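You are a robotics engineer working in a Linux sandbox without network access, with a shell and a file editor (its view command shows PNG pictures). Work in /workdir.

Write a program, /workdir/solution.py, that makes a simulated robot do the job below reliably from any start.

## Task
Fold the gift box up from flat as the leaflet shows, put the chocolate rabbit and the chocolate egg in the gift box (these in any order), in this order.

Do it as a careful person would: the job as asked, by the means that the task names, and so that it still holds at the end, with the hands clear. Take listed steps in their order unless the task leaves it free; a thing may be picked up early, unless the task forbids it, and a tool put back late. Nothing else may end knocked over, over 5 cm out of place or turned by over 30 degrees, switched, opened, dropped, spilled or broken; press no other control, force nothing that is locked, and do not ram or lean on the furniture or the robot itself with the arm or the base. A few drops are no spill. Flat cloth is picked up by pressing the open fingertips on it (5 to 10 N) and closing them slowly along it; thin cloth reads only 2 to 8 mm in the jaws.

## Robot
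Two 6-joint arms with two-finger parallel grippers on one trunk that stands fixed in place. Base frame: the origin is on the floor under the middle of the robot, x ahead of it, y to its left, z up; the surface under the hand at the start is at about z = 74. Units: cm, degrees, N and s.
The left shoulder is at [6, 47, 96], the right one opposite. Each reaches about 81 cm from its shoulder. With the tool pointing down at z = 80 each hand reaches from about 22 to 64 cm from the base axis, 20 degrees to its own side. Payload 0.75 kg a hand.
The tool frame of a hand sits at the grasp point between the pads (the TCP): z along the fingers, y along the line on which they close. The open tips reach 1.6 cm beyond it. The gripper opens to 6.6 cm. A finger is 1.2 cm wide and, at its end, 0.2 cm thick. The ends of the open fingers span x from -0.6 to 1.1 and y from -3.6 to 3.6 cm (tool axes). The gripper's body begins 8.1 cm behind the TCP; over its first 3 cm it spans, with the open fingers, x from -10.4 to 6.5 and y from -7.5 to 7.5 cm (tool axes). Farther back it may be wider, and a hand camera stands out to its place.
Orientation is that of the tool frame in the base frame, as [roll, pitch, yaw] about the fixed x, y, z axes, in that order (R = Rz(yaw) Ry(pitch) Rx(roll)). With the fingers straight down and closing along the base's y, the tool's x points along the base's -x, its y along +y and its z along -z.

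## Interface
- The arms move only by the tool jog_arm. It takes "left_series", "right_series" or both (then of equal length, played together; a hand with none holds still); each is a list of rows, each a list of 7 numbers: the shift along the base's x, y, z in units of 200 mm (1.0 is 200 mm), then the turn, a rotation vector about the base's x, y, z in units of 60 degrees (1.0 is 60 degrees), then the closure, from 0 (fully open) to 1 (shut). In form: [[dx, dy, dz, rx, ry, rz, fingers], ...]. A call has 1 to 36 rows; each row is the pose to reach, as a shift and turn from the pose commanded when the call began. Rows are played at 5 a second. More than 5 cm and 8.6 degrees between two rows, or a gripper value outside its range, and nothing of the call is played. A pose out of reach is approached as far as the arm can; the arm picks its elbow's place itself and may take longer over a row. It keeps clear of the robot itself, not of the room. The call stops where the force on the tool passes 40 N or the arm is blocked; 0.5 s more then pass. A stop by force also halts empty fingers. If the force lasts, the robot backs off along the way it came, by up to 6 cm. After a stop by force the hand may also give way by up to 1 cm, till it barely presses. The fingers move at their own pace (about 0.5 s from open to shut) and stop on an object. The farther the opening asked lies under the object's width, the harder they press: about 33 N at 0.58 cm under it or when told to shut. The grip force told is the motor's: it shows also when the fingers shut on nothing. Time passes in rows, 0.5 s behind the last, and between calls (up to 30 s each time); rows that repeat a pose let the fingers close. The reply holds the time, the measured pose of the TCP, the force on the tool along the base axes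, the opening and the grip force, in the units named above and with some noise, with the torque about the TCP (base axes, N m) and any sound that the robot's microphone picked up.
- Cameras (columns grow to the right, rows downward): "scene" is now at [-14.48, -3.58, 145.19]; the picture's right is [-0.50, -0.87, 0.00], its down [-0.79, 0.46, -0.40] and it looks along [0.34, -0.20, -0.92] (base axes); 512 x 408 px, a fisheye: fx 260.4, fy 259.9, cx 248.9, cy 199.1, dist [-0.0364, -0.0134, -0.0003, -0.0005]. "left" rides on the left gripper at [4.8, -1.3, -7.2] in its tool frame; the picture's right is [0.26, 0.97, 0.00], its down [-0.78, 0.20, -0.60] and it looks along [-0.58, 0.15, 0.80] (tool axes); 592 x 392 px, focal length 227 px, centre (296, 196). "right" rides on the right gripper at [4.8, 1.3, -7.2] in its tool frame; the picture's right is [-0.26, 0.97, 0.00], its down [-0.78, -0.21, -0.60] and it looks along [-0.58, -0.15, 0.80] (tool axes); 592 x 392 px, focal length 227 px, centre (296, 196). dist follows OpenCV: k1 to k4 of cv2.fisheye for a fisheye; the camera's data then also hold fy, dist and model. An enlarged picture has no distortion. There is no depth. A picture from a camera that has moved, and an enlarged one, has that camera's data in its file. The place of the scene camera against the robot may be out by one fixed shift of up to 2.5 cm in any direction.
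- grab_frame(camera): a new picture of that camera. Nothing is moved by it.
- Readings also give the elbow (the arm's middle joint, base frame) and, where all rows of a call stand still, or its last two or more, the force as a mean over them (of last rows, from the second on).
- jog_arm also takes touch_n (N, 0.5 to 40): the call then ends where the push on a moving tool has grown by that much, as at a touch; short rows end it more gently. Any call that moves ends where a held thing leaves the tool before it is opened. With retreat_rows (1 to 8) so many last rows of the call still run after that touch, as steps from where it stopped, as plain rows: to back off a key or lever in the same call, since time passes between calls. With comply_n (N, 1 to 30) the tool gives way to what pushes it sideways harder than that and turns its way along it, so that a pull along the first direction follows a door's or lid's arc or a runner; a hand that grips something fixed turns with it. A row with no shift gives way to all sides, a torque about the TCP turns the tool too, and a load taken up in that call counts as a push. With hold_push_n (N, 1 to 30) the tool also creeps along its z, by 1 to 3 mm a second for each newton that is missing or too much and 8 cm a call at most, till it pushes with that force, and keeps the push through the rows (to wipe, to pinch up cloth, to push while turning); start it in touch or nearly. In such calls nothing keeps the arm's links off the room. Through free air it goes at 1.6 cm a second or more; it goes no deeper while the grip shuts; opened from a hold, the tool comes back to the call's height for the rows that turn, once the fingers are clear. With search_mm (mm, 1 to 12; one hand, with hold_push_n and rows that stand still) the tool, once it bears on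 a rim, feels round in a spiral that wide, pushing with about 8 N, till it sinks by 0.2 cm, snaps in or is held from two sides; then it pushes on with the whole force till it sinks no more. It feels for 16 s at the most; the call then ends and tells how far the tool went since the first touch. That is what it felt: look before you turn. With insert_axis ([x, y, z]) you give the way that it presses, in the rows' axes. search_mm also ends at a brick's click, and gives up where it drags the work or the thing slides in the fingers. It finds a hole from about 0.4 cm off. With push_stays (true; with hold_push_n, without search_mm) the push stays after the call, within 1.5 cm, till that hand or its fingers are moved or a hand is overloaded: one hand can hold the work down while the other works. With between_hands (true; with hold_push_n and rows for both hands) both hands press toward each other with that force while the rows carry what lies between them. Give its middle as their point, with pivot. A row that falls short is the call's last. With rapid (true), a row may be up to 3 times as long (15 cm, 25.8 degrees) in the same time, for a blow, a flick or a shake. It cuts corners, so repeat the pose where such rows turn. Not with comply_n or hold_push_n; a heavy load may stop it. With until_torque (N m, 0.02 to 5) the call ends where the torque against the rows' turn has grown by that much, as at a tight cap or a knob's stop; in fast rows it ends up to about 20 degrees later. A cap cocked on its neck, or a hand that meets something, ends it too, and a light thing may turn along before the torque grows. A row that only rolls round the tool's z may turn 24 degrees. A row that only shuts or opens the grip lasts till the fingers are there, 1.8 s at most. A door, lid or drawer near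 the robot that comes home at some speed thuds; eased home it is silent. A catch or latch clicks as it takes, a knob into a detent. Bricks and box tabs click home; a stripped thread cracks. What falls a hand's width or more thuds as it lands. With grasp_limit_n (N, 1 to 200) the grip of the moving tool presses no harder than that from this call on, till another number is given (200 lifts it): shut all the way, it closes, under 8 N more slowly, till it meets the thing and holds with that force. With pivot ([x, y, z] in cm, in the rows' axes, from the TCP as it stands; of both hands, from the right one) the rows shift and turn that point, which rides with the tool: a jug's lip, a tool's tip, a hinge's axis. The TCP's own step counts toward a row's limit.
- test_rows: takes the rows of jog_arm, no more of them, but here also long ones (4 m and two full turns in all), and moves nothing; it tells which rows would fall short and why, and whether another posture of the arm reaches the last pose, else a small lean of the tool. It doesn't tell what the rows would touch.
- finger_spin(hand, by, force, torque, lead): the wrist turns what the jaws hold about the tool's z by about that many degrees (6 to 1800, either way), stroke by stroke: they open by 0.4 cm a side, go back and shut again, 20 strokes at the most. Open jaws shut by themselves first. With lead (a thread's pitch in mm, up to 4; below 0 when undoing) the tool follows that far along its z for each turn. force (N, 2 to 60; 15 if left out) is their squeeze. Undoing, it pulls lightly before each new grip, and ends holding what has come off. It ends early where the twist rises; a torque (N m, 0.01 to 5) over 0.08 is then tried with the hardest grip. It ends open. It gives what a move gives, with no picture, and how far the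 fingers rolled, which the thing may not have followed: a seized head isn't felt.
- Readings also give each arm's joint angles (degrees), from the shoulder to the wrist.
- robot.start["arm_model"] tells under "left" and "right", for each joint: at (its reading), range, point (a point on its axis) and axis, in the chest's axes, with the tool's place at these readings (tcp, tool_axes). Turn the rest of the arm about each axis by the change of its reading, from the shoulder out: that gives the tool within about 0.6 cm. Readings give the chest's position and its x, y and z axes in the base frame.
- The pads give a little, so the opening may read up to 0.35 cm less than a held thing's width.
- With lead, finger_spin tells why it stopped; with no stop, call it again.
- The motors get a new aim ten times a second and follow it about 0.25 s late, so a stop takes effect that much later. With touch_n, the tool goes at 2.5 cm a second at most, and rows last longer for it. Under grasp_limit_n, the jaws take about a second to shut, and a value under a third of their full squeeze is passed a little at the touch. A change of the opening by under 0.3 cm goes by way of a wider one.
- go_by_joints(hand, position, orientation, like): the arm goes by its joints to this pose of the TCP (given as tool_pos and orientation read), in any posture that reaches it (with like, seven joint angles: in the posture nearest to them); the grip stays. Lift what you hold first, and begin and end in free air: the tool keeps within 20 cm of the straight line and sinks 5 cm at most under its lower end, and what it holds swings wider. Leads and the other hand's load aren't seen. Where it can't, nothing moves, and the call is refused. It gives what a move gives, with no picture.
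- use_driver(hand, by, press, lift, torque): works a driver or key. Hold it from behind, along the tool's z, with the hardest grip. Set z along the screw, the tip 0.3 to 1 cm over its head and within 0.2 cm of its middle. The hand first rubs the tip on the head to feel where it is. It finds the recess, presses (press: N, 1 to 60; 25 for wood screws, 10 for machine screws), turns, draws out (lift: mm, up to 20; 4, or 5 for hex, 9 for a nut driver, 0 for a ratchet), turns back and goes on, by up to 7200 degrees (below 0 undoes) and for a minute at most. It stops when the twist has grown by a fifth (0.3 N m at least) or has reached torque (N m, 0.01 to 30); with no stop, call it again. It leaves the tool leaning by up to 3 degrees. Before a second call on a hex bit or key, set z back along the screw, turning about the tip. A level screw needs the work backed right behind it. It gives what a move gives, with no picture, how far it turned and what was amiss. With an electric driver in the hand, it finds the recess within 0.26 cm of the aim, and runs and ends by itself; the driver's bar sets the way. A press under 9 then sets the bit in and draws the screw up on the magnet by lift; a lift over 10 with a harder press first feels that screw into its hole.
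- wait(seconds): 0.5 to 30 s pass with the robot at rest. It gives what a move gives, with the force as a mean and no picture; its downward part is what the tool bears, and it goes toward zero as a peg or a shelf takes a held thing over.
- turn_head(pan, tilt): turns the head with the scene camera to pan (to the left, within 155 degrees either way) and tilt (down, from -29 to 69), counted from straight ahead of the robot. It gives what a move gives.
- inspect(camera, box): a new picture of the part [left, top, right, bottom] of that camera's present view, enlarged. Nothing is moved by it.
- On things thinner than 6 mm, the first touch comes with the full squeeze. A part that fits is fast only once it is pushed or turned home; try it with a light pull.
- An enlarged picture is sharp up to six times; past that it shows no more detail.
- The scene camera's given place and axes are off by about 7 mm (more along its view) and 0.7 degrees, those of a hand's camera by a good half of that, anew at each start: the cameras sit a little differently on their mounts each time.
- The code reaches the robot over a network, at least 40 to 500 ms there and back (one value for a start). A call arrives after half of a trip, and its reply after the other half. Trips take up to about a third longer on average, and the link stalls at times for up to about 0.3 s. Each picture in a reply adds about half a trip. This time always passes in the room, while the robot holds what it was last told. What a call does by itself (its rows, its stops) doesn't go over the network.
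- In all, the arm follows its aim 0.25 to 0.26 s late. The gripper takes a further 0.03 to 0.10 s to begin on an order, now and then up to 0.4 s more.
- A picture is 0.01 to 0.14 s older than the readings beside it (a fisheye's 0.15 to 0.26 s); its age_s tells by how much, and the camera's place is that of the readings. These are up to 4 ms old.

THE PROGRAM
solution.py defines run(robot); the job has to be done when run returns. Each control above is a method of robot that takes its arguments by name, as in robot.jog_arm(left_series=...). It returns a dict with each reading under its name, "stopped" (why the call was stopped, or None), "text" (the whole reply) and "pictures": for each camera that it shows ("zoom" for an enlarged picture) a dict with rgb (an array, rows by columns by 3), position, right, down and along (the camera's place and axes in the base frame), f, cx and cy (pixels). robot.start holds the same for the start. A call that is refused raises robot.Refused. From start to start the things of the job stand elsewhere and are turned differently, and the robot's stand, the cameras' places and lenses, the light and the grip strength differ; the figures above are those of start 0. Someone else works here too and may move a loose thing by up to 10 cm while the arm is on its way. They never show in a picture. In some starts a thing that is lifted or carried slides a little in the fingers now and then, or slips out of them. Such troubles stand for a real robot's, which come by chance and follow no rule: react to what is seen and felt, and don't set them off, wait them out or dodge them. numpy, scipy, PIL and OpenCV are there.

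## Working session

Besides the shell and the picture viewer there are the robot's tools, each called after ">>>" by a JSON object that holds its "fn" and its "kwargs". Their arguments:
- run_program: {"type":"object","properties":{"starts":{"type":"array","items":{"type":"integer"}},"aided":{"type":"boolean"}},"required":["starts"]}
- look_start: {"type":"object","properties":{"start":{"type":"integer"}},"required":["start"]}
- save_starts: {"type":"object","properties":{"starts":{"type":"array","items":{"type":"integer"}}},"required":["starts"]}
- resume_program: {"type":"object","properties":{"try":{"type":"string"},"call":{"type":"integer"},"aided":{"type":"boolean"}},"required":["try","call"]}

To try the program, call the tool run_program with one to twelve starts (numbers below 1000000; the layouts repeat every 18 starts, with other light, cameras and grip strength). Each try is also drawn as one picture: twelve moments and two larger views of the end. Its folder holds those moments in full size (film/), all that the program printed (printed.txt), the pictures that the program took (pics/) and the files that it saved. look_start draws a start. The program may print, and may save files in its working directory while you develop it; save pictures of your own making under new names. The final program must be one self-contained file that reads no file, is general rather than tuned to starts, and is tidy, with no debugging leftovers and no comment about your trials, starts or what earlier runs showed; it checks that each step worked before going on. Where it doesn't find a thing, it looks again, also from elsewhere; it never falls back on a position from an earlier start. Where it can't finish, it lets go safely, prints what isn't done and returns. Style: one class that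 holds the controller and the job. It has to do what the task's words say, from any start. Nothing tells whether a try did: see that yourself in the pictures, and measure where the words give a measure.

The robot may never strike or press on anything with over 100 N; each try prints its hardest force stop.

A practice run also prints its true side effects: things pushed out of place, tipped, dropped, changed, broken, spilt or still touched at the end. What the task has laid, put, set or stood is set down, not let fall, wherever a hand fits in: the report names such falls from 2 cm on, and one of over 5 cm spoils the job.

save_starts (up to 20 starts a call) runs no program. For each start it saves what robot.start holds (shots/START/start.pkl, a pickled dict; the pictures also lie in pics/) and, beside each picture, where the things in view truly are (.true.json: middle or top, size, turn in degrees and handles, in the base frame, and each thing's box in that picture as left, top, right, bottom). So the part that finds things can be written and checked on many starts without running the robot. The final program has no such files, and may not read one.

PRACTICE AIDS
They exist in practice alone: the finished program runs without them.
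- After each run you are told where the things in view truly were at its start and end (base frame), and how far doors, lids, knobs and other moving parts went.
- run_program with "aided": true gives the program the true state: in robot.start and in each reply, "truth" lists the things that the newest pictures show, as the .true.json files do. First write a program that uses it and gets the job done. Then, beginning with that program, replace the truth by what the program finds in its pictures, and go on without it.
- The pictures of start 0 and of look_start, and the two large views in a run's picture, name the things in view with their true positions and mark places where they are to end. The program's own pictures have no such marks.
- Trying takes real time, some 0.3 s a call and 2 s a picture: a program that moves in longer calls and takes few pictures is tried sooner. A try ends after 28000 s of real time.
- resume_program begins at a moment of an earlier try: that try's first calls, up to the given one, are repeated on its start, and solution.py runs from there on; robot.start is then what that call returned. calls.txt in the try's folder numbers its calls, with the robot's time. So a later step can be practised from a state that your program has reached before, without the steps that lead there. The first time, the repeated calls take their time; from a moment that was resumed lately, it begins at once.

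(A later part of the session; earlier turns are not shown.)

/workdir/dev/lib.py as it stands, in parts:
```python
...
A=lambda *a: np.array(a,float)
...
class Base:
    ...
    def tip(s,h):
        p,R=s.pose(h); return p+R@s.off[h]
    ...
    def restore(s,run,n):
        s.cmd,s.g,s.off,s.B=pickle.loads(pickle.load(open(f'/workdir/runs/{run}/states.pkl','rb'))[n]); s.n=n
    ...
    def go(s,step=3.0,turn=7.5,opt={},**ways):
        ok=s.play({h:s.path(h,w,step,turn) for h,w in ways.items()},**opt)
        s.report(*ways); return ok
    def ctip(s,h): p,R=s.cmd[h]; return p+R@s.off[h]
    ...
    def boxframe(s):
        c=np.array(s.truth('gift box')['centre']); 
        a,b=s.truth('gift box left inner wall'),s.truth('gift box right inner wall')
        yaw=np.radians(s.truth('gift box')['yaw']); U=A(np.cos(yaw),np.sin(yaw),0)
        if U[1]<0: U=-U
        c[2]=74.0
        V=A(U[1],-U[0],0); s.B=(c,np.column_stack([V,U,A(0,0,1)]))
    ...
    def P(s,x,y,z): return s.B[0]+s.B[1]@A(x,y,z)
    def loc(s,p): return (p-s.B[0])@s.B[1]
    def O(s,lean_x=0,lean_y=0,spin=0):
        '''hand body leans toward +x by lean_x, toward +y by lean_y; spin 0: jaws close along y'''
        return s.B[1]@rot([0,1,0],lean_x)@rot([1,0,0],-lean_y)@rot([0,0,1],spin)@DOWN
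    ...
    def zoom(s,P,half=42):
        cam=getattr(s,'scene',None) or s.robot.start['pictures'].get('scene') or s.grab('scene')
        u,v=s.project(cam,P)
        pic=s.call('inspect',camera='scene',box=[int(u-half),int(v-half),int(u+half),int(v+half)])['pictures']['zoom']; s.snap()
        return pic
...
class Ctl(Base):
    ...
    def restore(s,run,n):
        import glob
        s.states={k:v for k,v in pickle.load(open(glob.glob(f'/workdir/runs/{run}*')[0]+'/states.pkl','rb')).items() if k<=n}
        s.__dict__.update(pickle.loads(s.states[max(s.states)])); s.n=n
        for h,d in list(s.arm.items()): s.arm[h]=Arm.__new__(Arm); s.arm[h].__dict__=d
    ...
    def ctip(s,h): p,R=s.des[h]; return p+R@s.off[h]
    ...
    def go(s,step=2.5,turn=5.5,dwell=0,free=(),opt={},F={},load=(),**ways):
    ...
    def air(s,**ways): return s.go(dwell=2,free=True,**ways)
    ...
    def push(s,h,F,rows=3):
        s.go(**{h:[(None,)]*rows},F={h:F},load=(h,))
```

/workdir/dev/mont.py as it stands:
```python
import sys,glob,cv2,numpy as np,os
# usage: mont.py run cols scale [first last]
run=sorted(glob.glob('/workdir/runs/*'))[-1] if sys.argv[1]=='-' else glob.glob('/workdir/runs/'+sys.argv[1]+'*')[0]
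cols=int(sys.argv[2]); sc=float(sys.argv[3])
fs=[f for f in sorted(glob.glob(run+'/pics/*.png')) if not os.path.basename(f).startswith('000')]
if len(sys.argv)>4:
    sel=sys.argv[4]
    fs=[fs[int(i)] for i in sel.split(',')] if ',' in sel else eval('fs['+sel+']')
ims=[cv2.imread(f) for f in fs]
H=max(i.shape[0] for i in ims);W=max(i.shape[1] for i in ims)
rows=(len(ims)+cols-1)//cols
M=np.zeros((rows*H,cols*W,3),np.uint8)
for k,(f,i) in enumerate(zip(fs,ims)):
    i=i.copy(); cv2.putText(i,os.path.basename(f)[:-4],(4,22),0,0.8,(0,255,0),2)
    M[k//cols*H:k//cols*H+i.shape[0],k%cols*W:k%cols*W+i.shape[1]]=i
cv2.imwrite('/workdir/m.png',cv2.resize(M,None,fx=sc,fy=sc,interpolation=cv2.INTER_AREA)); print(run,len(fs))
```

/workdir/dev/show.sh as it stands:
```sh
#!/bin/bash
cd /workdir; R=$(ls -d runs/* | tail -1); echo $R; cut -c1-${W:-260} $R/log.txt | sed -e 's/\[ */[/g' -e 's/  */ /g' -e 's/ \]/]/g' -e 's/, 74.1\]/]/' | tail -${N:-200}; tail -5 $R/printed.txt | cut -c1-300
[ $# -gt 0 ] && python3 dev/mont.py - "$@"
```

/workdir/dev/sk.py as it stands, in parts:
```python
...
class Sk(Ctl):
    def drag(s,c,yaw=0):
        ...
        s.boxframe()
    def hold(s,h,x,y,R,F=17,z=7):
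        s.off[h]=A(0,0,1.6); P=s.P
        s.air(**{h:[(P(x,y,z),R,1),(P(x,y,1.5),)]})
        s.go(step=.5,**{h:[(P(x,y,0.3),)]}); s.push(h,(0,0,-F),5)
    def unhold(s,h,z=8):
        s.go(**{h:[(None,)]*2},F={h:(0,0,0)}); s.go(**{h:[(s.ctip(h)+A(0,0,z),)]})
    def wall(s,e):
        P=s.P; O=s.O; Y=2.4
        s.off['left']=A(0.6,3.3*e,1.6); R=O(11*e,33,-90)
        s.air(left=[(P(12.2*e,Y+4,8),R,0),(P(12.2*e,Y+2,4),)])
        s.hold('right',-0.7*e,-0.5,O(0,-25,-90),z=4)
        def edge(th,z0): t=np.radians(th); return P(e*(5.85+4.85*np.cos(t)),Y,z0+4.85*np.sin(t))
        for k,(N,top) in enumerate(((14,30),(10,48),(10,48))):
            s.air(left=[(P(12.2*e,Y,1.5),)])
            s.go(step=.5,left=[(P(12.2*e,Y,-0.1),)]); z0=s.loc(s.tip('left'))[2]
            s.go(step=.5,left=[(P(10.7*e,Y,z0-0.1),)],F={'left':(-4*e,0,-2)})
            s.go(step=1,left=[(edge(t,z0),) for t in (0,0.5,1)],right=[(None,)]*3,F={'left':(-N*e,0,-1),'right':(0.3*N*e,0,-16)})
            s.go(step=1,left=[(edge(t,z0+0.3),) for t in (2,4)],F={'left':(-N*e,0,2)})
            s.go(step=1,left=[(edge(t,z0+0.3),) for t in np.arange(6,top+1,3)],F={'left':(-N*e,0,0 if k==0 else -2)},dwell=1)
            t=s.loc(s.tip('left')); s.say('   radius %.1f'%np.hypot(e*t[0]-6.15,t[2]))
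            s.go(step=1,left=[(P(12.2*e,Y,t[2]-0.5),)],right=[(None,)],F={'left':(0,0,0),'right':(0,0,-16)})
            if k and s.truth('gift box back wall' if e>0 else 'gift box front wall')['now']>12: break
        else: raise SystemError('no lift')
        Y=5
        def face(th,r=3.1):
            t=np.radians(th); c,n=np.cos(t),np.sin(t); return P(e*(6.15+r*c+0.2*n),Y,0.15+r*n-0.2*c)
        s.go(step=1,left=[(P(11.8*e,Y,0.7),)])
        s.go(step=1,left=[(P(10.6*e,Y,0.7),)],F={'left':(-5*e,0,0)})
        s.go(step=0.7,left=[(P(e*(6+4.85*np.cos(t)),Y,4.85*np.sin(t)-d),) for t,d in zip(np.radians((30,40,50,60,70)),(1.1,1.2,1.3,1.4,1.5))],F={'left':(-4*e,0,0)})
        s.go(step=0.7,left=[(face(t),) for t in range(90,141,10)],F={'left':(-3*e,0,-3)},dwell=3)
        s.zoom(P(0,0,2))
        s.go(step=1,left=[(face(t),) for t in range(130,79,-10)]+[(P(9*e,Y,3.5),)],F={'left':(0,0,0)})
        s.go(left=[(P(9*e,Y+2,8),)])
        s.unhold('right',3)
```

```bash
cd /workdir
python3 - <<'E'
t=open('/workdir/dev/sk.py').read()
t=t.replace("((14,30),(10,48),(10,48))","((13,30),(10,48),(10,48))")
t=t.replace("    def wall(s,e):","""    def slide(s,h,d):
        s.go(**{h:[(None,)]*2},F={h:(0,0,-8)}); s.go(step=1,dwell=2,**{h:[(s.ctip(h)+A(*d,0),)]}); s.unhold(h,3); s.boxframe()
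    def wall(s,e):""")
t=t.replace("        s.unhold('right',3)\n","")
t=t.replace("""    def hold(s,h,x,y,R""","""    def go(s,**k):
        if not Ctl.go(s,**k): raise SystemError('stopped')
    def hold(s,h,x,y,R""")
open('/workdir/dev/sk.py','w').write(t)
E
cat > dev/e7.py <<'E'
def run(robot):
    s=Sk(robot)
    s.drag((34.3,5)); s.wall(1); s.slide('right',(2.7,0)); s.wall(-1); s.unhold('right',3); s.zoom(s.P(0,0,2))
E
cat dev/lib.py dev/sk.py dev/e7.py > solution.py
```

```text
(no output)
```

>>> {"fn": "run_program", "kwargs": {"starts": [0], "aided": true}}

```text
start 0: the program crashed; ended at 34 s after 14 calls; force stops 1, the hardest at 40 N; side effects: none; picture: runs/026_start0/film.png
truly, at the start (base frame, cm): gift box middle [39.7, -4.1, 74.1], turned -96.0 degrees; chocolate rabbit middle [58.6, 19.6, 77.9], turned 77.0 degrees; gift box inside top [40.1, -4.1, 74.3], turned -96.0 degrees; chocolate egg middle [34.7, -43.0, 75.5], turned 110.0 degrees; gift box left front ear middle [32.5, 8.4, 74.1], turned to 0.0 degrees (shut 90.0, open 0.0); gift box left wall top middle [41.2, 10.3, 74.1], turned to 0.0 degrees (shut 90.0, open 0.0); gift box left outer wall middle [40.9, 7.6, 74.1], turned to 0.0 degrees (shut 90.0, open 0.0); gift box left inner wall middle [41.5, 13.0, 74.1], turned to 0.0 degrees (shut 90.0, open 0.0); gift box right inner wall middle [37.8, -21.1, 74.1], turned to 0.0 degrees (shut 90.0, open 0.0); gift box right wall top middle [38.1, -18.5, 74.1], turned to 0.0 degrees (shut 90.0, open 0.0); gift box front wall middle [31.1, -3.2, 74.1], turned to 0.0 degrees (shut 90.0, open 0.0); gift box right back ear middle [46.8, -16.6, 74.1], turned to 0.0 degrees (shut 90.0, open 0.0); gift box left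 back ear middle [49.3, 6.7, 74.1], turned to 0.0 degrees (shut 90.0, open 0.0); gift box right outer wall middle [38.4, -15.7, 74.1], turned to 0.0 degrees (shut 90.0, open 0.0); gift box right front ear middle [30.0, -14.8, 74.1], turned to 0.0 degrees (shut 90.0, open 0.0); gift box back wall middle [48.2, -5.0, 74.1], turned to -0.0 degrees (shut 90.0, open 0.0)
truly, at the end (base frame, cm): gift box middle [34.6, 4.5, 74.1], turned -90.0 degrees; chocolate rabbit middle [58.6, 19.6, 77.9], turned 77.0 degrees; gift box inside top [35.0, 4.6, 74.3], turned -90.0 degrees; chocolate egg middle [34.7, -43.0, 75.5], turned 110.0 degrees; gift box back wall middle [43.2, 4.6, 74.2], turned to 0.0 degrees (shut 90.0, open 0.0); gift box front wall middle [26.0, 4.5, 74.2], turned to 0.2 degrees (shut 90.0, open 0.0); gift box left back ear middle [43.0, 16.3, 74.2], turned to 0.2 degrees (shut 90.0, open 0.0); gift box right outer wall middle [34.6, -7.2, 74.2], turned to 0.7 degrees (shut 90.0, open 0.0); gift box left outer wall middle [34.6, 16.3, 74.2], turned to 0.0 degrees (shut 90.0, open 0.0); gift box right front ear middle [26.2, -7.2, 74.2], turned to 0.1 degrees (shut 90.0, open 0.0); gift box right wall top middle [34.6, -9.9, 74.2], turned to 0.8 degrees (shut 90.0, open 0.0); gift box right back ear middle [43.1, -7.1, 74.2], turned to 0.0 degrees (shut 90.0, open 0.0); gift box left wall top middle [34.6, 19.0, 74.2], turned to 0.3 degrees (shut 90.0, open 0.0); gift box left front ear middle [26.1, 16.2, 74.2], turned to 0.2 degrees (shut 90.0, open 0.0); gift box right inner wall middle [34.6, -12.6, 74.3], turned to -0.0 degrees (shut 90.0, open 0.0); gift box left inner wall middle [34.6, 21.7, 74.2], turned to -0.0 degrees (shut 90.0, open 0.0)
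truly, parts that move: gift box left front ear turns from 90 (shut) to 0 (open) degrees: 0 at the start, 0 to 0.2 on the way, 0.2 at the end; gift box left wall top turns from 90 (shut) to 0 (open) degrees: 0 at the start, 0 to 0.3 on the way, 0.3 at the end; gift box left outer wall turns from 90 (shut) to 0 (open) degrees: 0 at the start, 0 to 0 on the way, 0 at the end; gift box left inner wall turns from 90 (shut) to 0 (open) degrees: 0 at the start, 0 to 0 on the way, -0 at the end; gift box right inner wall turns from 90 (shut) to 0 (open) degrees: 0 at the start, 0 to 0 on the way, -0 at the end; gift box right wall top turns from 90 (shut) to 0 (open) degrees: 0 at the start, 0 to 1 on the way, 0.8 at the end; gift box front wall turns from 90 (shut) to 0 (open) degrees: 0 at the start, 0 to 0.2 on the way, 0.2 at the end; gift box right back ear turns from 90 (shut) to 0 (open) degrees: 0 at the start, 0 to 0.1 on the way, 0 at the end
Traceback (most recent call last):
  File "solution.py", line 256, in run
    s.drag((34.3,5)); s.wall(1); s.slide('right',(2.7,0)); s.wall(-1); s.unhold('right',3); s.zoom(s.P(0,0,2))
                      ~~~~~~^^^
  File "solution.py", line 237, in wall
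    s.go(step=1,left=[(edge(t,z0),) for t in (0,0.5,1)],right=[(None,)]*3,F={'left':(-N*e,0,-1),'right':(0.3*N*e,0,-16)})
    ~~~~^^^^^^^^^^^^^^^^^^^^^^^^^^^^^^^^^^^^^^^^^^^^^^^^^^^^^^^^^^^^^^^^^^^^^^^^^^^^^^^^^^^^^^^^^^^^^^^^^^^^^^^^^^^^^^^^^
  File "solution.py", line 218, in go
    if not Ctl.go(s,**k): raise SystemError('stopped')
                          ^^^^^^^^^^^^^^^^^^^^^^^^^^^^
SystemError: stopped
```

```bash
cd /workdir; dev/show.sh 3 0.9 2>&1 | tail -n +7
```

```text
#6 l [-7.5 20.1 4.3] e[0.1 0. -0.] F[-3. 0. -11.] w0.0 r [-5. -3.1 4.5] e[0.1 0.1 0.2] F[2. 1. -8.] w0.0 box[35.2, 4.8, 74.2]-91.0,0
#7 l [12.3 4.5 4.1] e[0.1 0.1 0.1] F[-13. 9. 5.] w6.6 
#8 r [-0.8 -0.5 1.4] e[-0.1 -0. -0.1] F[-11. -17. 6.] w0.0 
#9 r [-0.6 -0.2 0.6] e[0.1 0.3 0.3] F[-5. -9. 6.] w0.0 
#10 r [-0.7 -0.3 0.5] e[0. 0.2 0.2] F[10. 17. 20.] w0.0 box[35.2, 4.8]-91.0,0
#11 l [12.2 2.4 1.7] e[0. -0. 0.2] F[-15. 12. 6.] w6.6 box[35.2, 4.7]-91.0,0
#12 l [12.2 2.3 0.2] e[0. -0.1 0.3] F[-10. 9. 7.] w6.6 
#13 l [10.9 2.5 0.2] e[0.2 0.1 0.1] F[12. -4. -7.] w6.6 
STOP stopped in row 3 (right hand): the force on the tool passed its limit at 40 N (the readings are from after the stop); the commanded pose is now the measured one
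#14 l [10.4 2.5 0.2] e[0. 0. 0.] F[-8. 4. 2.] w6.6 r [-0.7 -0.5 0.6] e[0. 0. 0.] F[-1. -2. 1.] w0.0 box[34.6, 4.5]-90.0,0
    ~~~~^^^^^^^^^^^^^^^^^^^^^^^^^^^^^^^^^^^^^^^^^^^^^^^^^^^^^^^^^^^^^^^^^^^^^^^^^^^^^^^^^^^^^^^^^^^^^^^^^^^^^^^^^^^^^^^^^
  File "solution.py", line 218, in go
    if not Ctl.go(s,**k): raise SystemError('stopped')
                          ^^^^^^^^^^^^^^^^^^^^^^^^^^^^
SystemError: stopped
Traceback (most recent call last):
  File "/workdir/dev/mont.py", line 10, in <module>
    H=max(i.shape[0] for i in ims);W=max(i.shape[1] for i in ims)
ValueError: max() iterable argument is empty
```

```bash
cd /workdir
python3 - <<'E'
t=open('/workdir/dev/sk.py').read()
t=t.replace("s.push(h,(0,0,-F),5)","s.push(h,(0,0,-F),5); s.st[h]=s.st[h]*0; s.go(**{h:[(None,)]})")
t=t.replace("'right':(0.3*N*e,0,-16)","'right':((0.55 if e>0 else 0.4)*N*e,0,-16)")
t=t.replace("""            s.go(step=1,left=[(edge(t,z0+0.3),) for t in (2,4)],F""","""            s.go(step=1,left=[(edge(t,z0+0.3),) for t in (2,4)],right=[(None,)],F""")
t=t.replace("""np.arange(6,top+1,3)],F""","""np.arange(6,top+1,3)],right=[(None,)],F""")
open('/workdir/dev/sk.py','w').write(t)
E
cat > dev/e7.py <<'E'
def run(robot):
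    s=Sk(robot,('026',6))
    s.wall(1); s.slide('right',(2.7,0)); s.wall(-1); s.unhold('right',3); s.zoom(s.P(0,0,2))
E
cat dev/lib.py dev/sk.py dev/e7.py > solution.py
```

```text
(no output)
```

>>> {"fn": "resume_program", "kwargs": {"try": "026_start0", "call": 6, "aided": true}}

```text
start 0: the program crashed; ended at 29 s after 5 calls; force stops 0; side effects: favour right side is still touched; picture: runs/027_start0/film.png
truly, at the start (base frame, cm): gift box middle [39.7, -4.1, 74.1], turned -96.0 degrees; chocolate rabbit middle [58.6, 19.6, 77.9], turned 77.0 degrees; gift box inside top [40.1, -4.1, 74.3], turned -96.0 degrees; chocolate egg middle [34.7, -43.0, 75.5], turned 110.0 degrees; gift box left front ear middle [32.5, 8.4, 74.1], turned to 0.0 degrees (shut 90.0, open 0.0); gift box left wall top middle [41.2, 10.3, 74.1], turned to 0.0 degrees (shut 90.0, open 0.0); gift box left outer wall middle [40.9, 7.6, 74.1], turned to 0.0 degrees (shut 90.0, open 0.0); gift box left inner wall middle [41.5, 13.0, 74.1], turned to 0.0 degrees (shut 90.0, open 0.0); gift box right inner wall middle [37.8, -21.1, 74.1], turned to 0.0 degrees (shut 90.0, open 0.0); gift box right wall top middle [38.1, -18.5, 74.1], turned to 0.0 degrees (shut 90.0, open 0.0); gift box front wall middle [31.1, -3.2, 74.1], turned to 0.0 degrees (shut 90.0, open 0.0); gift box right back ear middle [46.8, -16.6, 74.1], turned to 0.0 degrees (shut 90.0, open 0.0); gift box left back ear middle [49.3, 6.7, 74.1], turned to 0.0 degrees (shut 90.0, open 0.0); gift box right outer wall middle [38.4, -15.7, 74.1], turned to 0.0 degrees (shut 90.0, open 0.0); gift box right front ear middle [30.0, -14.8, 74.1], turned to 0.0 degrees (shut 90.0, open 0.0);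 gift box back wall middle [48.2, -5.0, 74.1], turned to -0.0 degrees (shut 90.0, open 0.0)
truly, at the end (base frame, cm): gift box middle [35.2, 4.9, 74.2], turned -91.0 degrees; chocolate rabbit middle [58.6, 19.6, 77.9], turned 77.0 degrees; gift box inside top [35.6, 4.9, 74.4], turned -91.0 degrees; chocolate egg middle [34.7, -43.0, 75.5], turned 110.0 degrees; gift box right outer wall middle [35.0, -6.8, 74.1], turned to 0.4 degrees (shut 90.0, open 0.0); gift box right back ear middle [43.4, -6.9, 74.2], turned to 0.4 degrees (shut 90.0, open 0.0); gift box right wall top middle [35.0, -9.6, 74.2], turned to 0.8 degrees (shut 90.0, open 0.0); gift box right inner wall middle [34.9, -12.3, 74.2], turned to -0.0 degrees (shut 90.0, open 0.0); gift box back wall middle [43.7, 4.8, 74.2], turned to 0.1 degrees (shut 90.0, open 0.0); gift box right front ear middle [26.6, -6.7, 74.2], turned to 0.4 degrees (shut 90.0, open 0.0); gift box front wall middle [26.6, 5.0, 74.2], turned to 0.1 degrees (shut 90.0, open 0.0); gift box left back ear middle [43.8, 16.5, 74.3], turned to 0.0 degrees (shut 90.0, open 0.0); leaflet middle [69.3, -11.6, 87.3], turned -99.0 degrees; gift box left outer wall middle [35.3, 16.6, 74.3], turned to 0.0 degrees (shut 90.0, open 0.0); gift box left wall top middle [35.4, 19.4, 74.3], turned to 0.3 degrees (shut 90.0, open 0.0); gift box left front ear middle [26.9, 16.7, 74.3], turned to 0.0 degrees (shut 90.0, open 0.0)
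truly, parts that move: gift box left front ear turns from 90 (shut) to 0 (open) degrees: 0 at the start, 0 to 0 on the way, 0 at the end; gift box left wall top turns from 90 (shut) to 0 (open) degrees: 0 at the start, 0 to 0.3 on the way, 0.3 at the end; gift box left outer wall turns from 90 (shut) to 0 (open) degrees: 0 at the start, 0 to 0 on the way, 0 at the end; gift box left inner wall turns from 90 (shut) to 0 (open) degrees: 0 at the start, 0 to 0 on the way, 0 at the end; gift box right inner wall turns from 90 (shut) to 0 (open) degrees: 0 at the start, 0 to 0 on the way, -0 at the end; gift box right wall top turns from 90 (shut) to 0 (open) degrees: 0 at the start, 0 to 0.8 on the way, 0.8 at the end; gift box front wall turns from 90 (shut) to 0 (open) degrees: 0 at the start, 0 to 0.1 on the way, 0.1 at the end; gift box right back ear turns from 90 (shut) to 0 (open) degrees: 0 at the start, 0 to 0.4 on the way, 0.4 at the end
Traceback (most recent call last):
  File "solution.py", line 256, in run
    s.wall(1); s.slide('right',(2.7,0)); s.wall(-1); s.unhold('right',3); s.zoom(s.P(0,0,2))
    ~~~~~~^^^
  File "solution.py", line 234, in wall
    s.air(left=[(P(12.2*e,Y,1.5),)])
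    ~~~~~^^^^^^^^^^^^^^^^^^^^^^^^^^^
  File "solution.py", line 198, in air
    def air(s,**ways): return s.go(dwell=2,free=True,**ways)
                              ~~~~^^^^^^^^^^^^^^^^^^^^^^^^^^
  File "solution.py", line 218, in go
    if not Ctl.go(s,**k): raise SystemError('stopped')
           ~~~~~~^^^^^^^
  File "solution.py", line 186, in go
    paths[h]=s.comp(h,P,[F0+(F1-F0)*(i+1)/len(P) for i in range(len(P))],h in load)
             ~~~~~~^^^^^^^^^^^^^^^^^^^^^^^^^^^^^^^^^^^^^^^^^^^^^^^^^^^^^^^^^^^^^^^^
  File "solution.py", line 174, in comp
    if e>0.05 or q[2]<3: s.say('UNREACHABLE',h,s.loc(p),q,e); raise SystemError('reach')
                                                              ^^^^^^^^^^^^^^^^^^^^^^^^^^
SystemError: reach
```

```bash
cd /workdir; dev/show.sh 3 0.9 2>&1 | grep -v '\^\^'
```

```text
runs/027_start0
#7 l [12.2 4.5 4.4] e[-0. 0.1 0.4] F[3. -1. 3.] w6.6 box[35.1, 4.8, 74.2]-91.0,0
#8 r [-0.5 -0.5 1.7] e[0.2 0. 0.2] F[-3. -3. 6.] w0.0 
#9 r [-0.4 -0.5 0.5] e[0.3 -0. 0.2] F[-9. -12. 8.] w0.0 box[35.2, 4.9]-91.0,0
#10 r [-0.4 -0.5 0.5] e[0.3 0. 0.2] F[10. 10. 22.] w0.0 box[35.2, 4.9, 74.2]-91.0,0
#11 r [-0.4 -0.5 0.5] e[0.3 0. 0.2] F[4. 5. 13.] w0.0 
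UNREACHABLE left [9.3 3.8 5.] [38.5 82.6 4.5 33.1 83.4 -55.4] 0.2480035405852261
  File "solution.py", line 174, in comp
    if e>0.05 or q[2]<3: s.say('UNREACHABLE',h,s.loc(p),q,e); raise SystemError('reach')
SystemError: reach
Traceback (most recent call last):
  File "/workdir/dev/mont.py", line 10, in <module>
    H=max(i.shape[0] for i in ims);W=max(i.shape[1] for i in ims)
ValueError: max() iterable argument is empty
```

```bash
cd /workdir; sed -i "s/^    s.wall(1);/    s.boxframe(); s.wall(1);/" dev/e7.py; cat dev/lib.py dev/sk.py dev/e7.py > solution.py
```

```text
(no output)
```

>>> {"fn": "resume_program", "kwargs": {"try": "026_start0", "call": 6, "aided": true}}

```text
start 0: the program crashed; ended at 127 s after 57 calls; force stops 0; side effects: favour is still touched; picture: runs/028_start0/film.png
truly, at the start (base frame, cm): gift box middle [39.7, -4.1, 74.1], turned -96.0 degrees; chocolate rabbit middle [58.6, 19.6, 77.9], turned 77.0 degrees; gift box inside top [40.1, -4.1, 74.3], turned -96.0 degrees; chocolate egg middle [34.7, -43.0, 75.5], turned 110.0 degrees; gift box left front ear middle [32.5, 8.4, 74.1], turned to 0.0 degrees (shut 90.0, open 0.0); gift box left wall top middle [41.2, 10.3, 74.1], turned to 0.0 degrees (shut 90.0, open 0.0); gift box left outer wall middle [40.9, 7.6, 74.1], turned to 0.0 degrees (shut 90.0, open 0.0); gift box left inner wall middle [41.5, 13.0, 74.1], turned to 0.0 degrees (shut 90.0, open 0.0); gift box right inner wall middle [37.8, -21.1, 74.1], turned to 0.0 degrees (shut 90.0, open 0.0); gift box right wall top middle [38.1, -18.5, 74.1], turned to 0.0 degrees (shut 90.0, open 0.0); gift box front wall middle [31.1, -3.2, 74.1], turned to 0.0 degrees (shut 90.0, open 0.0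); gift box right back ear middle [46.8, -16.6, 74.1], turned to 0.0 degrees (shut 90.0, open 0.0); gift box left back ear middle [49.3, 6.7, 74.1], turned to 0.0 degrees (shut 90.0, open 0.0); gift box right outer wall middle [38.4, -15.7, 74.1], turned to 0.0 degrees (shut 90.0, open 0.0); gift box right front ear middle [30.0, -14.8, 74.1], turned to 0.0 degrees (shut 90.0, open 0.0); gift box back wall middle [48.2, -5.0, 74.1], turned to -0.0 degrees (shut 90.0, open 0.0)
truly, at the end (base frame, cm): gift box middle [37.4, 4.9, 74.1], turned -91.0 degrees; chocolate rabbit middle [58.6, 19.6, 77.9], turned 77.0 degrees; gift box inside top [37.8, 4.9, 74.3], turned -91.0 degrees; chocolate egg middle [34.7, -43.0, 75.5], turned 110.0 degrees; gift box front wall middle [28.8, 5.0, 74.2], turned to 0.1 degrees (shut 90.0, open 0.0); gift box back wall middle [44.8, 4.8, 76.2], turned to 57.8 degrees (shut 90.0, open 0.0); gift box right outer wall middle [37.3, -6.9, 74.2], turned to 1.0 degrees (shut 90.0, open 0.0); gift box left front ear middle [29.1, 16.6, 74.2], turned to 0.2 degrees (shut 90.0, open 0.0); gift box right back ear middle [44.6, -6.9, 76.1], turned to 0.0 degrees (shut 90.0, open 0.0); gift box left outer wall middle [37.5, 16.6, 74.2], turned to 0.3 degrees (shut 90.0, open 0.0); gift box right wall top middle [37.2, -9.6, 74.2], turned to 0.3 degrees (shut 90.0, open 0.0); gift box right front ear middle [28.8, -6.7, 74.2], turned to 0.1 degrees (shut 90.0, open 0.0); gift box left back ear middle [44.8, 16.5, 76.1], turned to 0.1 degrees (shut 90.0, open 0.0); gift box left wall top middle [37.5, 19.4, 74.2], turned to 0.1 degrees (shut 90.0, open 0.0); gift box right inner wall middle [37.2, -12.3, 74.3], turned to -0.0 degrees (shut 90.0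, open 0.0); gift box left inner wall middle [37.5, 22.0, 74.2], turned to 0.0 degrees (shut 90.0, open 0.0)
truly, parts that move: gift box left front ear turns from 90 (shut) to 0 (open) degrees: 0 at the start, 0 to 0.2 on the way, 0.2 at the end; gift box left wall top turns from 90 (shut) to 0 (open) degrees: 0 at the start, 0 to 0.3 on the way, 0.1 at the end; gift box left outer wall turns from 90 (shut) to 0 (open) degrees: 0 at the start, 0 to 0.3 on the way, 0.3 at the end; gift box left inner wall turns from 90 (shut) to 0 (open) degrees: 0 at the start, 0 to 0 on the way, 0 at the end; gift box right inner wall turns from 90 (shut) to 0 (open) degrees: 0 at the start, 0 to 0 on the way, -0 at the end; gift box right wall top turns from 90 (shut) to 0 (open) degrees: 0 at the start, 0 to 0.8 on the way, 0.3 at the end; gift box front wall turns from 90 (shut) to 0 (open) degrees: 0 at the start, 0 to 7.7 on the way, 0.1 at the end; gift box right back ear turns from 90 (shut) to 0 (open) degrees: 0 at the start, 0 to 0.1 on the way, 0 at the end
Traceback (most recent call last):
  File "solution.py", line 256, in run
    s.boxframe(); s.wall(1); s.slide('right',(2.7,0)); s.wall(-1); s.unhold('right',3); s.zoom(s.P(0,0,2))
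                                                       ~~~~~~^^^^
  File "solution.py", line 243, in wall
    else: raise SystemError('no lift')
          ^^^^^^^^^^^^^^^^^^^^^^^^^^^^
SystemError: no lift
```

```bash
cd /workdir; dev/show.sh 3 0.9 2>&1 | grep -v '\^\^'
```

```text
runs/028_start0
#7 l [12.3 4.4 4.1] e[0.1 0. 0.1] F[-14. 10. 5.] w6.6 box[35.1, 4.8, 74.2]-91.0,0
#8 r [-0.7 -0.5 1.5] e[0. 0. -0.] F[-6. -11. 5.] w0.0 
#9 r [-0.7 -0.4 0.5] e[0. 0.1 0.2] F[-8. -16. 7.] w0.0 box[35.1, 4.8]-91.0,0
#10 r [-0.6 -0.4 0.5] e[0.1 0.1 0.2] F[9. 16. 19.] w0.0 
#11 r [-0.6 -0.4 0.5] e[0.1 0.1 0.2] F[9. 16. 12.] w0.0 
#12 l [12.3 2.3 1.7] e[0.1 -0.1 0.2] F[-14. 12. 6.] w6.6 
#13 l [12.3 2.3 0.2] e[0.1 -0.1 0.3] F[-15. 12. 9.] w6.6 
#14 l [10.9 2.5 0.2] e[0.2 0.1 0.1] F[19. -9. -8.] w6.6 
#15 l [10.5 2.7 0.2] e[-0.2 0.3 -0.1] F[27. -8. -9.] w6.6 r [-0.9 -0.5 0.5] e[-0.2 0. 0.2] F[-4. 3. 17.] w0.0 box[34.8, 4.8]-90.0,0
#16 l [10.2 2.8 0.5] e[-0.5 0.4 -0.3] F[22. -4. -10.] w6.6 r [-0.8 -0.5 0.5] e[-0.1 -0. 0.2] F[-5. 5. 15.] w0.0 box[34.5, 4.7]-89.0,0 BW=3
 hand gap 0.7
#17 l [7.5 1.7 2.] e[-2.5 -0.7 -0.9] F[14. -11. -9.] w6.6 r [-0.7 -0.5 0.5] e[-0. -0. 0.2] F[-6. 3. 15.] w0.0 BW=5
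 radius 2.4
#18 l [12.3 2.3 1.5] e[0.1 -0.1 0.1] F[-16. 10. 6.] w6.6 r [-0.7 -0.5 0.5] e[0. -0. 0.2] F[8. 12. 14.] w0.0 BW=5
#19 l [12.4 2.4 1.5] e[0.2 -0. 0.] F[-13. 8. 3.] w6.6 BW=5
#20 l [12.4 2.3 0.2] e[0.2 -0.1 0.3] F[-11. 9. 7.] w6.6 BW=5
#21 l [10.6 2.5 0.2] e[-0.1 0.1 0.1] F[18. -8. -5.] w6.6 BW=5
#22 l [10.1 2.5 0.2] e[-0.6 0.1 -0.1] F[16. -5. -8.] w6.6 r [-0.7 -0.6 0.5] e[-0. -0.1 0.2] F[-10. -4. 14.] w0.0 box[34.5, 4.7]-88.0,0 BW=5
#23 l [10. 2.5 0.7] e[-0.7 0.1 -0.1] F[12. -3. -9.] w6.6 r [-0.8 -0.6 0.5] e[-0.1 -0.1 0.2] F[-8. -3. 15.] w0.0 box[34.4, 4.7]-88.0,0 BW=11
 hand gap 0.5
#24 l [8.1 2.5 3.4] e[-1. 0.1 -0.7] F[22. -10. -8.] w6.6 r [-0.8 -0.6 0.5] e[-0.1 -0.1 0.2] F[-8. -2. 14.] w0.0 BW=55
 radius 3.9
 hand gap 0.7
#25 l [12.2 2.4 2.8] e[-0. 0. -0.1] F[-17. 10. 4.] w6.6 r [-0.8 -0.6 0.5] e[-0.1 -0.1 0.2] F[6. 10. 15.] w0.0 BW=25
#26 l [11.7 5.1 0.4] e[-0.1 0.1 -0.3] F[16. -10. -8.] w6.6 BW=25
#27 l [9.6 4.8 0.2] e[-1. -0.2 -0.5] F[17. -10. -10.] w6.6 BW=25
#28 l [7.3 5. 2.8] e[-0.3 -0. -0.3] F[20. -11. -10.] w6.6 box[34.3, 4.7]-88.0,0 BW=59
#29 l [4.3 5. 2.9] e[0.4 -0. 0.6] F[4. 0. 5.] w6.6 box[34.3, 4.7]-87.0,0 BW=108
#32 l [9. 5.1 3.5] e[0. 0.1 -0.] F[-15. 9. 4.] w6.6 BW=58
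#33 l [9. 7. 7.9] e[-0. 0. -0.1] F[15. -11. -8.] w6.6 BW=58
#34 r [-0.9 -0.5 0.5] e[-0.2 -0. 0.2] F[-1. -0. 7.] w0.0 BW=58
#35 r [1.2 -0.2 0.5] e[-0.8 0.3 0.2] F[-16. -15. 16.] w0.0 box[36.2, 5.1]-87.0,0 BW=58
#36 r [2.1 -0.5 0.5] e[0.1 -0. 0.2] F[-11. -12. 6.] w0.0 box[36.7, 5.0]-87.0,0 BW=58
#37 r [2.1 -0.7 3.2] e[0.1 -0.2 -0.1] F[3. 6. -8.] w0.0 box[36.8, 5.0]-87.0,0 BW=58
#38 l [-12.2 4.5 3.8] e[-0. 0.1 -0.2] F[-3. 11. 8.] w6.6 BW=58
#39 r [0.8 -0.5 1.5] e[0.1 -0. 0.] F[-14. -16. 6.] w0.0 BW=58
#40 r [0.8 -0.5 0.7] e[0.1 0. 0.4] F[-12. -13. 5.] w0.0 BW=58
#41 r [0.8 -0.5 0.5] e[0.1 -0. 0.2] F[-7. -8. 21.] w0.0 box[36.7, 5.0]-87.0,0 BW=58
#42 r [0.8 -0.6 0.5] e[0.1 -0.1 0.2] F[1. 1. 15.] w0.0 BW=58
#43 l [-12.3 2.5 1.4] e[-0.1 0.1 -0.1] F[-3. 11. 8.] w6.6 BW=58
#44 l [-12.1 2.3 0.2] e[0.1 -0.1 0.3] F[-7. 19. 24.] w6.6 BW=58
#45 l [-11.3 2.1 0.2] e[-0.6 -0.3 0.1] F[-14. 12. 15.] w6.6 BW=58
#46 l [-10.4 2.5 0.2] e[0.3 0.1 -0.] F[-1. -7. -7.] w6.6 r [0.9 -0.7 0.5] e[0.2 -0.2 0.2] F[0. -3. 8.] w0.0 box[37.1, 4.9]-89.0,0 BW=58
#47 l [-10.3 2.5 0.8] e[0.4 0.1 -0.] F[-4. -11. -13.] w6.6 r [0.9 -0.8 0.5] e[0.2 -0.3 0.2] F[3. -3. 16.] w0.0 box[37.2, 4.9]-90.0,0 BW=58 FW=7
 hand gap 0.7
#48 l [-7.8 2.8 3.3] e[2.3 0.4 0.4] F[-0. -2. -5.] w6.6 r [0.9 -0.8 0.5] e[0.2 -0.3 0.2] F[4. -2. 15.] w0.0 box[37.3, 4.9]-90.0,0 BW=58
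 radius 3.7
#49 l [-12.2 2.5 2.8] e[-0. 0.1 0.] F[7. -13. -9.] w6.6 r [0.9 -0.8 0.5] e[0.2 -0.3 0.2] F[1. 1. 15.] w0.0 BW=58
#50 l [-12.3 2.6 1.3] e[-0.1 0.2 -0.2] F[-3. 6. 7.] w6.6 BW=58
#51 l [-12.2 2.3 0.2] e[-0. -0.1 0.3] F[-6. 16. 19.] w6.6 BW=58
#52 l [-11.2 2.2 0.2] e[-0.5 -0.2 0.1] F[-18. 14. 21.] w6.6 BW=58
#53 l [-10.1 2.5 0.3] e[0.6 0.1 -0.] F[-2. -3. -7.] w6.6 r [0.9 -0.8 0.5] e[0.2 -0.3 0.2] F[3. -2. 15.] w0.0 box[37.4, 4.9]-90.0,0 BW=58
#54 l [-10.1 2.5 0.8] e[0.6 0.1 -0.] F[1. -12. -14.] w6.6 r [0.9 -0.8 0.5] e[0.2 -0.3 0.2] F[3. -3. 16.] w0.0 BW=58 FW=7
 hand gap 0.5
#55 l [-7.3 2.7 4.3] e[1.8 0.3 0.2] F[-1. -1. -6.] w6.6 r [0.9 -0.8 0.5] e[0.2 -0.3 0.2] F[4. -2. 16.] w0.0 BW=58
 radius 4.4
 hand gap 0.6
#56 l [-12.2 2.5 3.8] e[0. 0.1 0.] F[8. -12. -9.] w6.6 r [0.9 -0.8 0.5] e[0.2 -0.3 0.2] F[-7. -8. 16.] w0.0 BW=58
#57 l [-12.3 2.6 1.2] e[-0.1 0.2 -0.3] F[-4. 10. 10.] w6.6 BW=58
#58 l [-12.2 2.3 0.2] e[-0. -0.1 0.3] F[-5. 11. 16.] w6.6 BW=58
#59 l [-11.1 2.1 0.2] e[-0.4 -0.3 0.1] F[-11. 8. 9.] w6.6 BW=58
#60 l [-10.1 2.6 0.3] e[0.6 0.2 0.1] F[-4. -2. -8.] w6.6 r [0.9 -0.8 0.5] e[0.2 -0.3 0.2] F[14. 9. 15.] w0.0 box[37.4, 4.9]-91.0,0 BW=58 FW=2
#61 l [-10.1 2.6 0.8] e[0.6 0.2 0.] F[0. -10. -10.] w6.6 r [0.9 -0.8 0.5] e[0.2 -0.3 0.2] F[12. 8. 14.] w0.0 BW=58 FW=8
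 hand gap 0.5
#62 l [-7.3 2.8 4.3] e[1.8 0.4 0.3] F[-2. -2. -6.] w6.6 r [0.9 -0.8 0.5] e[0.2 -0.3 0.2] F[10. 5. 15.] w0.0 BW=58
 radius 4.5
 hand gap 0.6
#63 l [-12.1 2.5 4.] e[0.1 0.1 0.2] F[7. -10. -10.] w6.6 r [0.9 -0.8 0.5] e[0.2 -0.3 0.2] F[2. 0. 14.] w0.0 BW=58
  File "solution.py", line 243, in wall
    else: raise SystemError('no lift')
SystemError: no lift
/workdir/runs/028_start0 2
```

```bash
cd /workdir
python3 - <<'E'
t=open('/workdir/dev/sk.py').read()
t=t[:t.index("    def wall(s,e):")]+'''    def crease(s,e,N=10,top=36):
        """pin wall -e, lift by the edge of wall e"""
        P=s.P; O=s.O; Y=1.5
        s.off['left']=A(0.6,3.3*e,1.6); R=O(10*e,25,-90)
        s.air(left=[(P(12.2*e,Y+2,8),R,0),(P(12.2*e,Y,1.5),)])
        s.hold('right',-7.6*e,0.5,O(0,-22,-90),z=4,F=18)
        def arc(th,z0): t=np.radians(th); return P(e*(-6.15+16.95*np.cos(t)),Y,z0+16.95*np.sin(t))
        def F(th): t=np.radians(th-6); return (-N*e*np.cos(t),0,-N*np.sin(t))
        s.go(step=.5,left=[(P(12.2*e,Y,0),)]); z0=s.loc(s.tip('left'))[2]
        s.go(step=.5,left=[(P(10.8*e,Y,z0-0.1),)],F={'left':(-4*e,0,-2)})
        s.go(step=1,left=[(arc(0,z0+d),) for d in (-0.1,-0.05,0,0.05)],right=[(None,)]*3,F={'left':(-N*e,0,-1),'right':(0.3*N*e,0,-17)})
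        s.go(step=1,left=[(arc(t,z0),) for t in (1,2,3.5,5,7,9)],F={'left':F(9)})
        s.go(step=1,left=[(arc(t,z0),) for t in np.arange(11,22,2.5)],F={'left':F(21)})
        s.go(step=1,left=[(arc(t,z0),) for t in np.arange(24,top+1,3)],F={'left':F(top)},dwell=1)
        s.zoom(P(0,0,4),60)
        s.go(step=2,left=[(arc(t,z0),) for t in np.arange(top-4,17,-4)],F={'left':(-3*e,0,0)})
        s.go(step=1,left=[(P(12.2*e,Y,4),)],right=[(None,)],F={'left':(0,0,0),'right':(0,0,-10)})
        s.unhold('right',4); s.go(left=[(P(12.2*e,Y+2,8),)]); s.boxframe()
    def fold(s,e,rest=12):
        P=s.P; O=s.O; Y=4.5
        s.off['left']=A(0.6,3.3*e,1.6); R=O(12*e,28,-90)
        s.air(left=[(P(12*e,Y+2,8),R,0),(P(12*e,Y,1.5),)])
        s.hold('right',-0.7*e,0,O(0,-22,-90),z=4,F=18)
        def face(th,r=3.1):
            t=np.radians(th); c,n=np.cos(t),np.sin(t); return P(e*(6.15+r*c+0.2*n),Y,0.15+r*n-0.2*c)
        s.go(step=0.6,left=[(P(11.8*e,Y,0.3),),(P(10.8*e,Y,0.3),)])
        s.go(step=0.7,left=[(P(e*(6+4.85*np.cos(t)),Y,4.85*np.sin(t)-d),) for t,d in zip(np.radians((15,20)),(0.85,0.9))],right=[(None,)],F={'left':(-6*e,0,1),'right':(2*e,0,-17)})
        s.go(step=0.7,left=[(P(e*(6+4.85*np.cos(t)),Y,4.85*np.sin(t)-d),) for t,d in zip(np.radians((30,40,50,60,70)),(1.0,1.1,1.2,1.4,1.5))],F={'left':(-4*e,0,0)})
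        s.go(step=0.7,left=[(face(t),) for t in range(90,141,10)],F={'left':(-3*e,0,-4)},dwell=3)
        s.zoom(P(0,0,2))
        s.go(step=1,left=[(face(t),) for t in range(130,79,-10)]+[(P(9*e,Y,3.5),)],right=[(None,)],F={'left':(0,0,0),'right':(0,0,-10)})
        s.go(left=[(P(9*e,Y+2,8),)])
        s.unhold('right',4); s.boxframe()
'''
open('/workdir/dev/sk.py','w').write(t)
E
cat > dev/e7.py <<'E'
def run(robot):
    s=Sk(robot,('026',6))
    s.boxframe(); s.crease(1); s.crease(-1); s.fold(1); s.fold(-1); s.zoom(s.P(0,0,2))
E
cat dev/lib.py dev/sk.py dev/e7.py > solution.py
```

```text
(no output)
```

>>> {"fn": "resume_program", "kwargs": {"try": "026_start0", "call": 6, "aided": true}}

```text
start 0: the program ran to its end; ended at 136 s after 64 calls; force stops 0; side effects: none; picture: runs/029_start0/film.png
truly, at the start (base frame, cm): gift box middle [39.7, -4.1, 74.1], turned -96.0 degrees; chocolate rabbit middle [58.6, 19.6, 77.9], turned 77.0 degrees; gift box inside top [40.1, -4.1, 74.3], turned -96.0 degrees; chocolate egg middle [34.7, -43.0, 75.5], turned 110.0 degrees; gift box left front ear middle [32.5, 8.4, 74.1], turned to 0.0 degrees (shut 90.0, open 0.0); gift box left wall top middle [41.2, 10.3, 74.1], turned to 0.0 degrees (shut 90.0, open 0.0); gift box left outer wall middle [40.9, 7.6, 74.1], turned to 0.0 degrees (shut 90.0, open 0.0); gift box left inner wall middle [41.5, 13.0, 74.1], turned to 0.0 degrees (shut 90.0, open 0.0); gift box right inner wall middle [37.8, -21.1, 74.1], turned to 0.0 degrees (shut 90.0, open 0.0); gift box right wall top middle [38.1, -18.5, 74.1], turned to 0.0 degrees (shut 90.0, open 0.0); gift box front wall middle [31.1, -3.2, 74.1], turned to 0.0 degrees (shut 90.0, open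 0.0); gift box right back ear middle [46.8, -16.6, 74.1], turned to 0.0 degrees (shut 90.0, open 0.0); gift box left back ear middle [49.3, 6.7, 74.1], turned to 0.0 degrees (shut 90.0, open 0.0); gift box right outer wall middle [38.4, -15.7, 74.1], turned to 0.0 degrees (shut 90.0, open 0.0); gift box right front ear middle [30.0, -14.8, 74.1], turned to 0.0 degrees (shut 90.0, open 0.0); gift box back wall middle [48.2, -5.0, 74.1], turned to -0.0 degrees (shut 90.0, open 0.0)
truly, at the end (base frame, cm): gift box middle [34.8, 5.0, 74.1], turned -90.0 degrees; chocolate rabbit middle [58.6, 19.6, 77.9], turned 77.0 degrees; gift box inside top [35.2, 5.0, 74.3], turned -90.0 degrees; chocolate egg middle [34.7, -43.0, 75.5], turned 110.0 degrees; gift box back wall middle [43.4, 5.0, 74.2], turned to 0.0 degrees (shut 90.0, open 0.0); gift box front wall middle [26.3, 5.0, 74.6], turned to 11.1 degrees (shut 90.0, open 0.0); gift box right outer wall middle [34.8, -6.7, 74.2], turned to 0.7 degrees (shut 90.0, open 0.0); gift box left outer wall middle [34.9, 16.8, 74.2], turned to 0.6 degrees (shut 90.0, open 0.0); gift box right back ear middle [43.2, -6.7, 74.2], turned to 0.1 degrees (shut 90.0, open 0.0); gift box right wall top middle [34.8, -9.5, 74.2], turned to 0.7 degrees (shut 90.0, open 0.0); gift box right front ear middle [26.4, -6.6, 74.6], turned to 0.1 degrees (shut 90.0, open 0.0); gift box left back ear middle [43.3, 16.7, 74.2], turned to 0.1 degrees (shut 90.0, open 0.0); gift box left front ear middle [26.5, 16.7, 74.6], turned to 0.1 degrees (shut 90.0, open 0.0); gift box left wall top middle [34.9, 19.5, 74.2], turned to 0.2 degrees (shut 90.0, open 0.0); gift box right inner wall middle [34.7, -12.2, 74.3], turned to -0.0 degrees (shut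 90.0, open 0.0); gift box left inner wall middle [34.9, 22.2, 74.2], turned to 0.0 degrees (shut 90.0, open 0.0)
truly, parts that move: gift box left front ear turns from 90 (shut) to 0 (open) degrees: 0 at the start, 0 to 0.1 on the way, 0.1 at the end; gift box left wall top turns from 90 (shut) to 0 (open) degrees: 0 at the start, 0 to 0.3 on the way, 0.2 at the end; gift box left outer wall turns from 90 (shut) to 0 (open) degrees: 0 at the start, 0 to 2 on the way, 0.6 at the end; gift box left inner wall turns from 90 (shut) to 0 (open) degrees: 0 at the start, 0 to 0 on the way, 0 at the end; gift box right inner wall turns from 90 (shut) to 0 (open) degrees: 0 at the start, 0 to 0 on the way, -0 at the end; gift box right wall top turns from 90 (shut) to 0 (open) degrees: 0 at the start, 0 to 0.8 on the way, 0.7 at the end; gift box front wall turns from 90 (shut) to 0 (open) degrees: 0 at the start, 0 to 34.7 on the way, 11.1 at the end; gift box right back ear turns from 90 (shut) to 0 (open) degrees: 0 at the start, 0 to 0.1 on the way, 0.1 at the end
```

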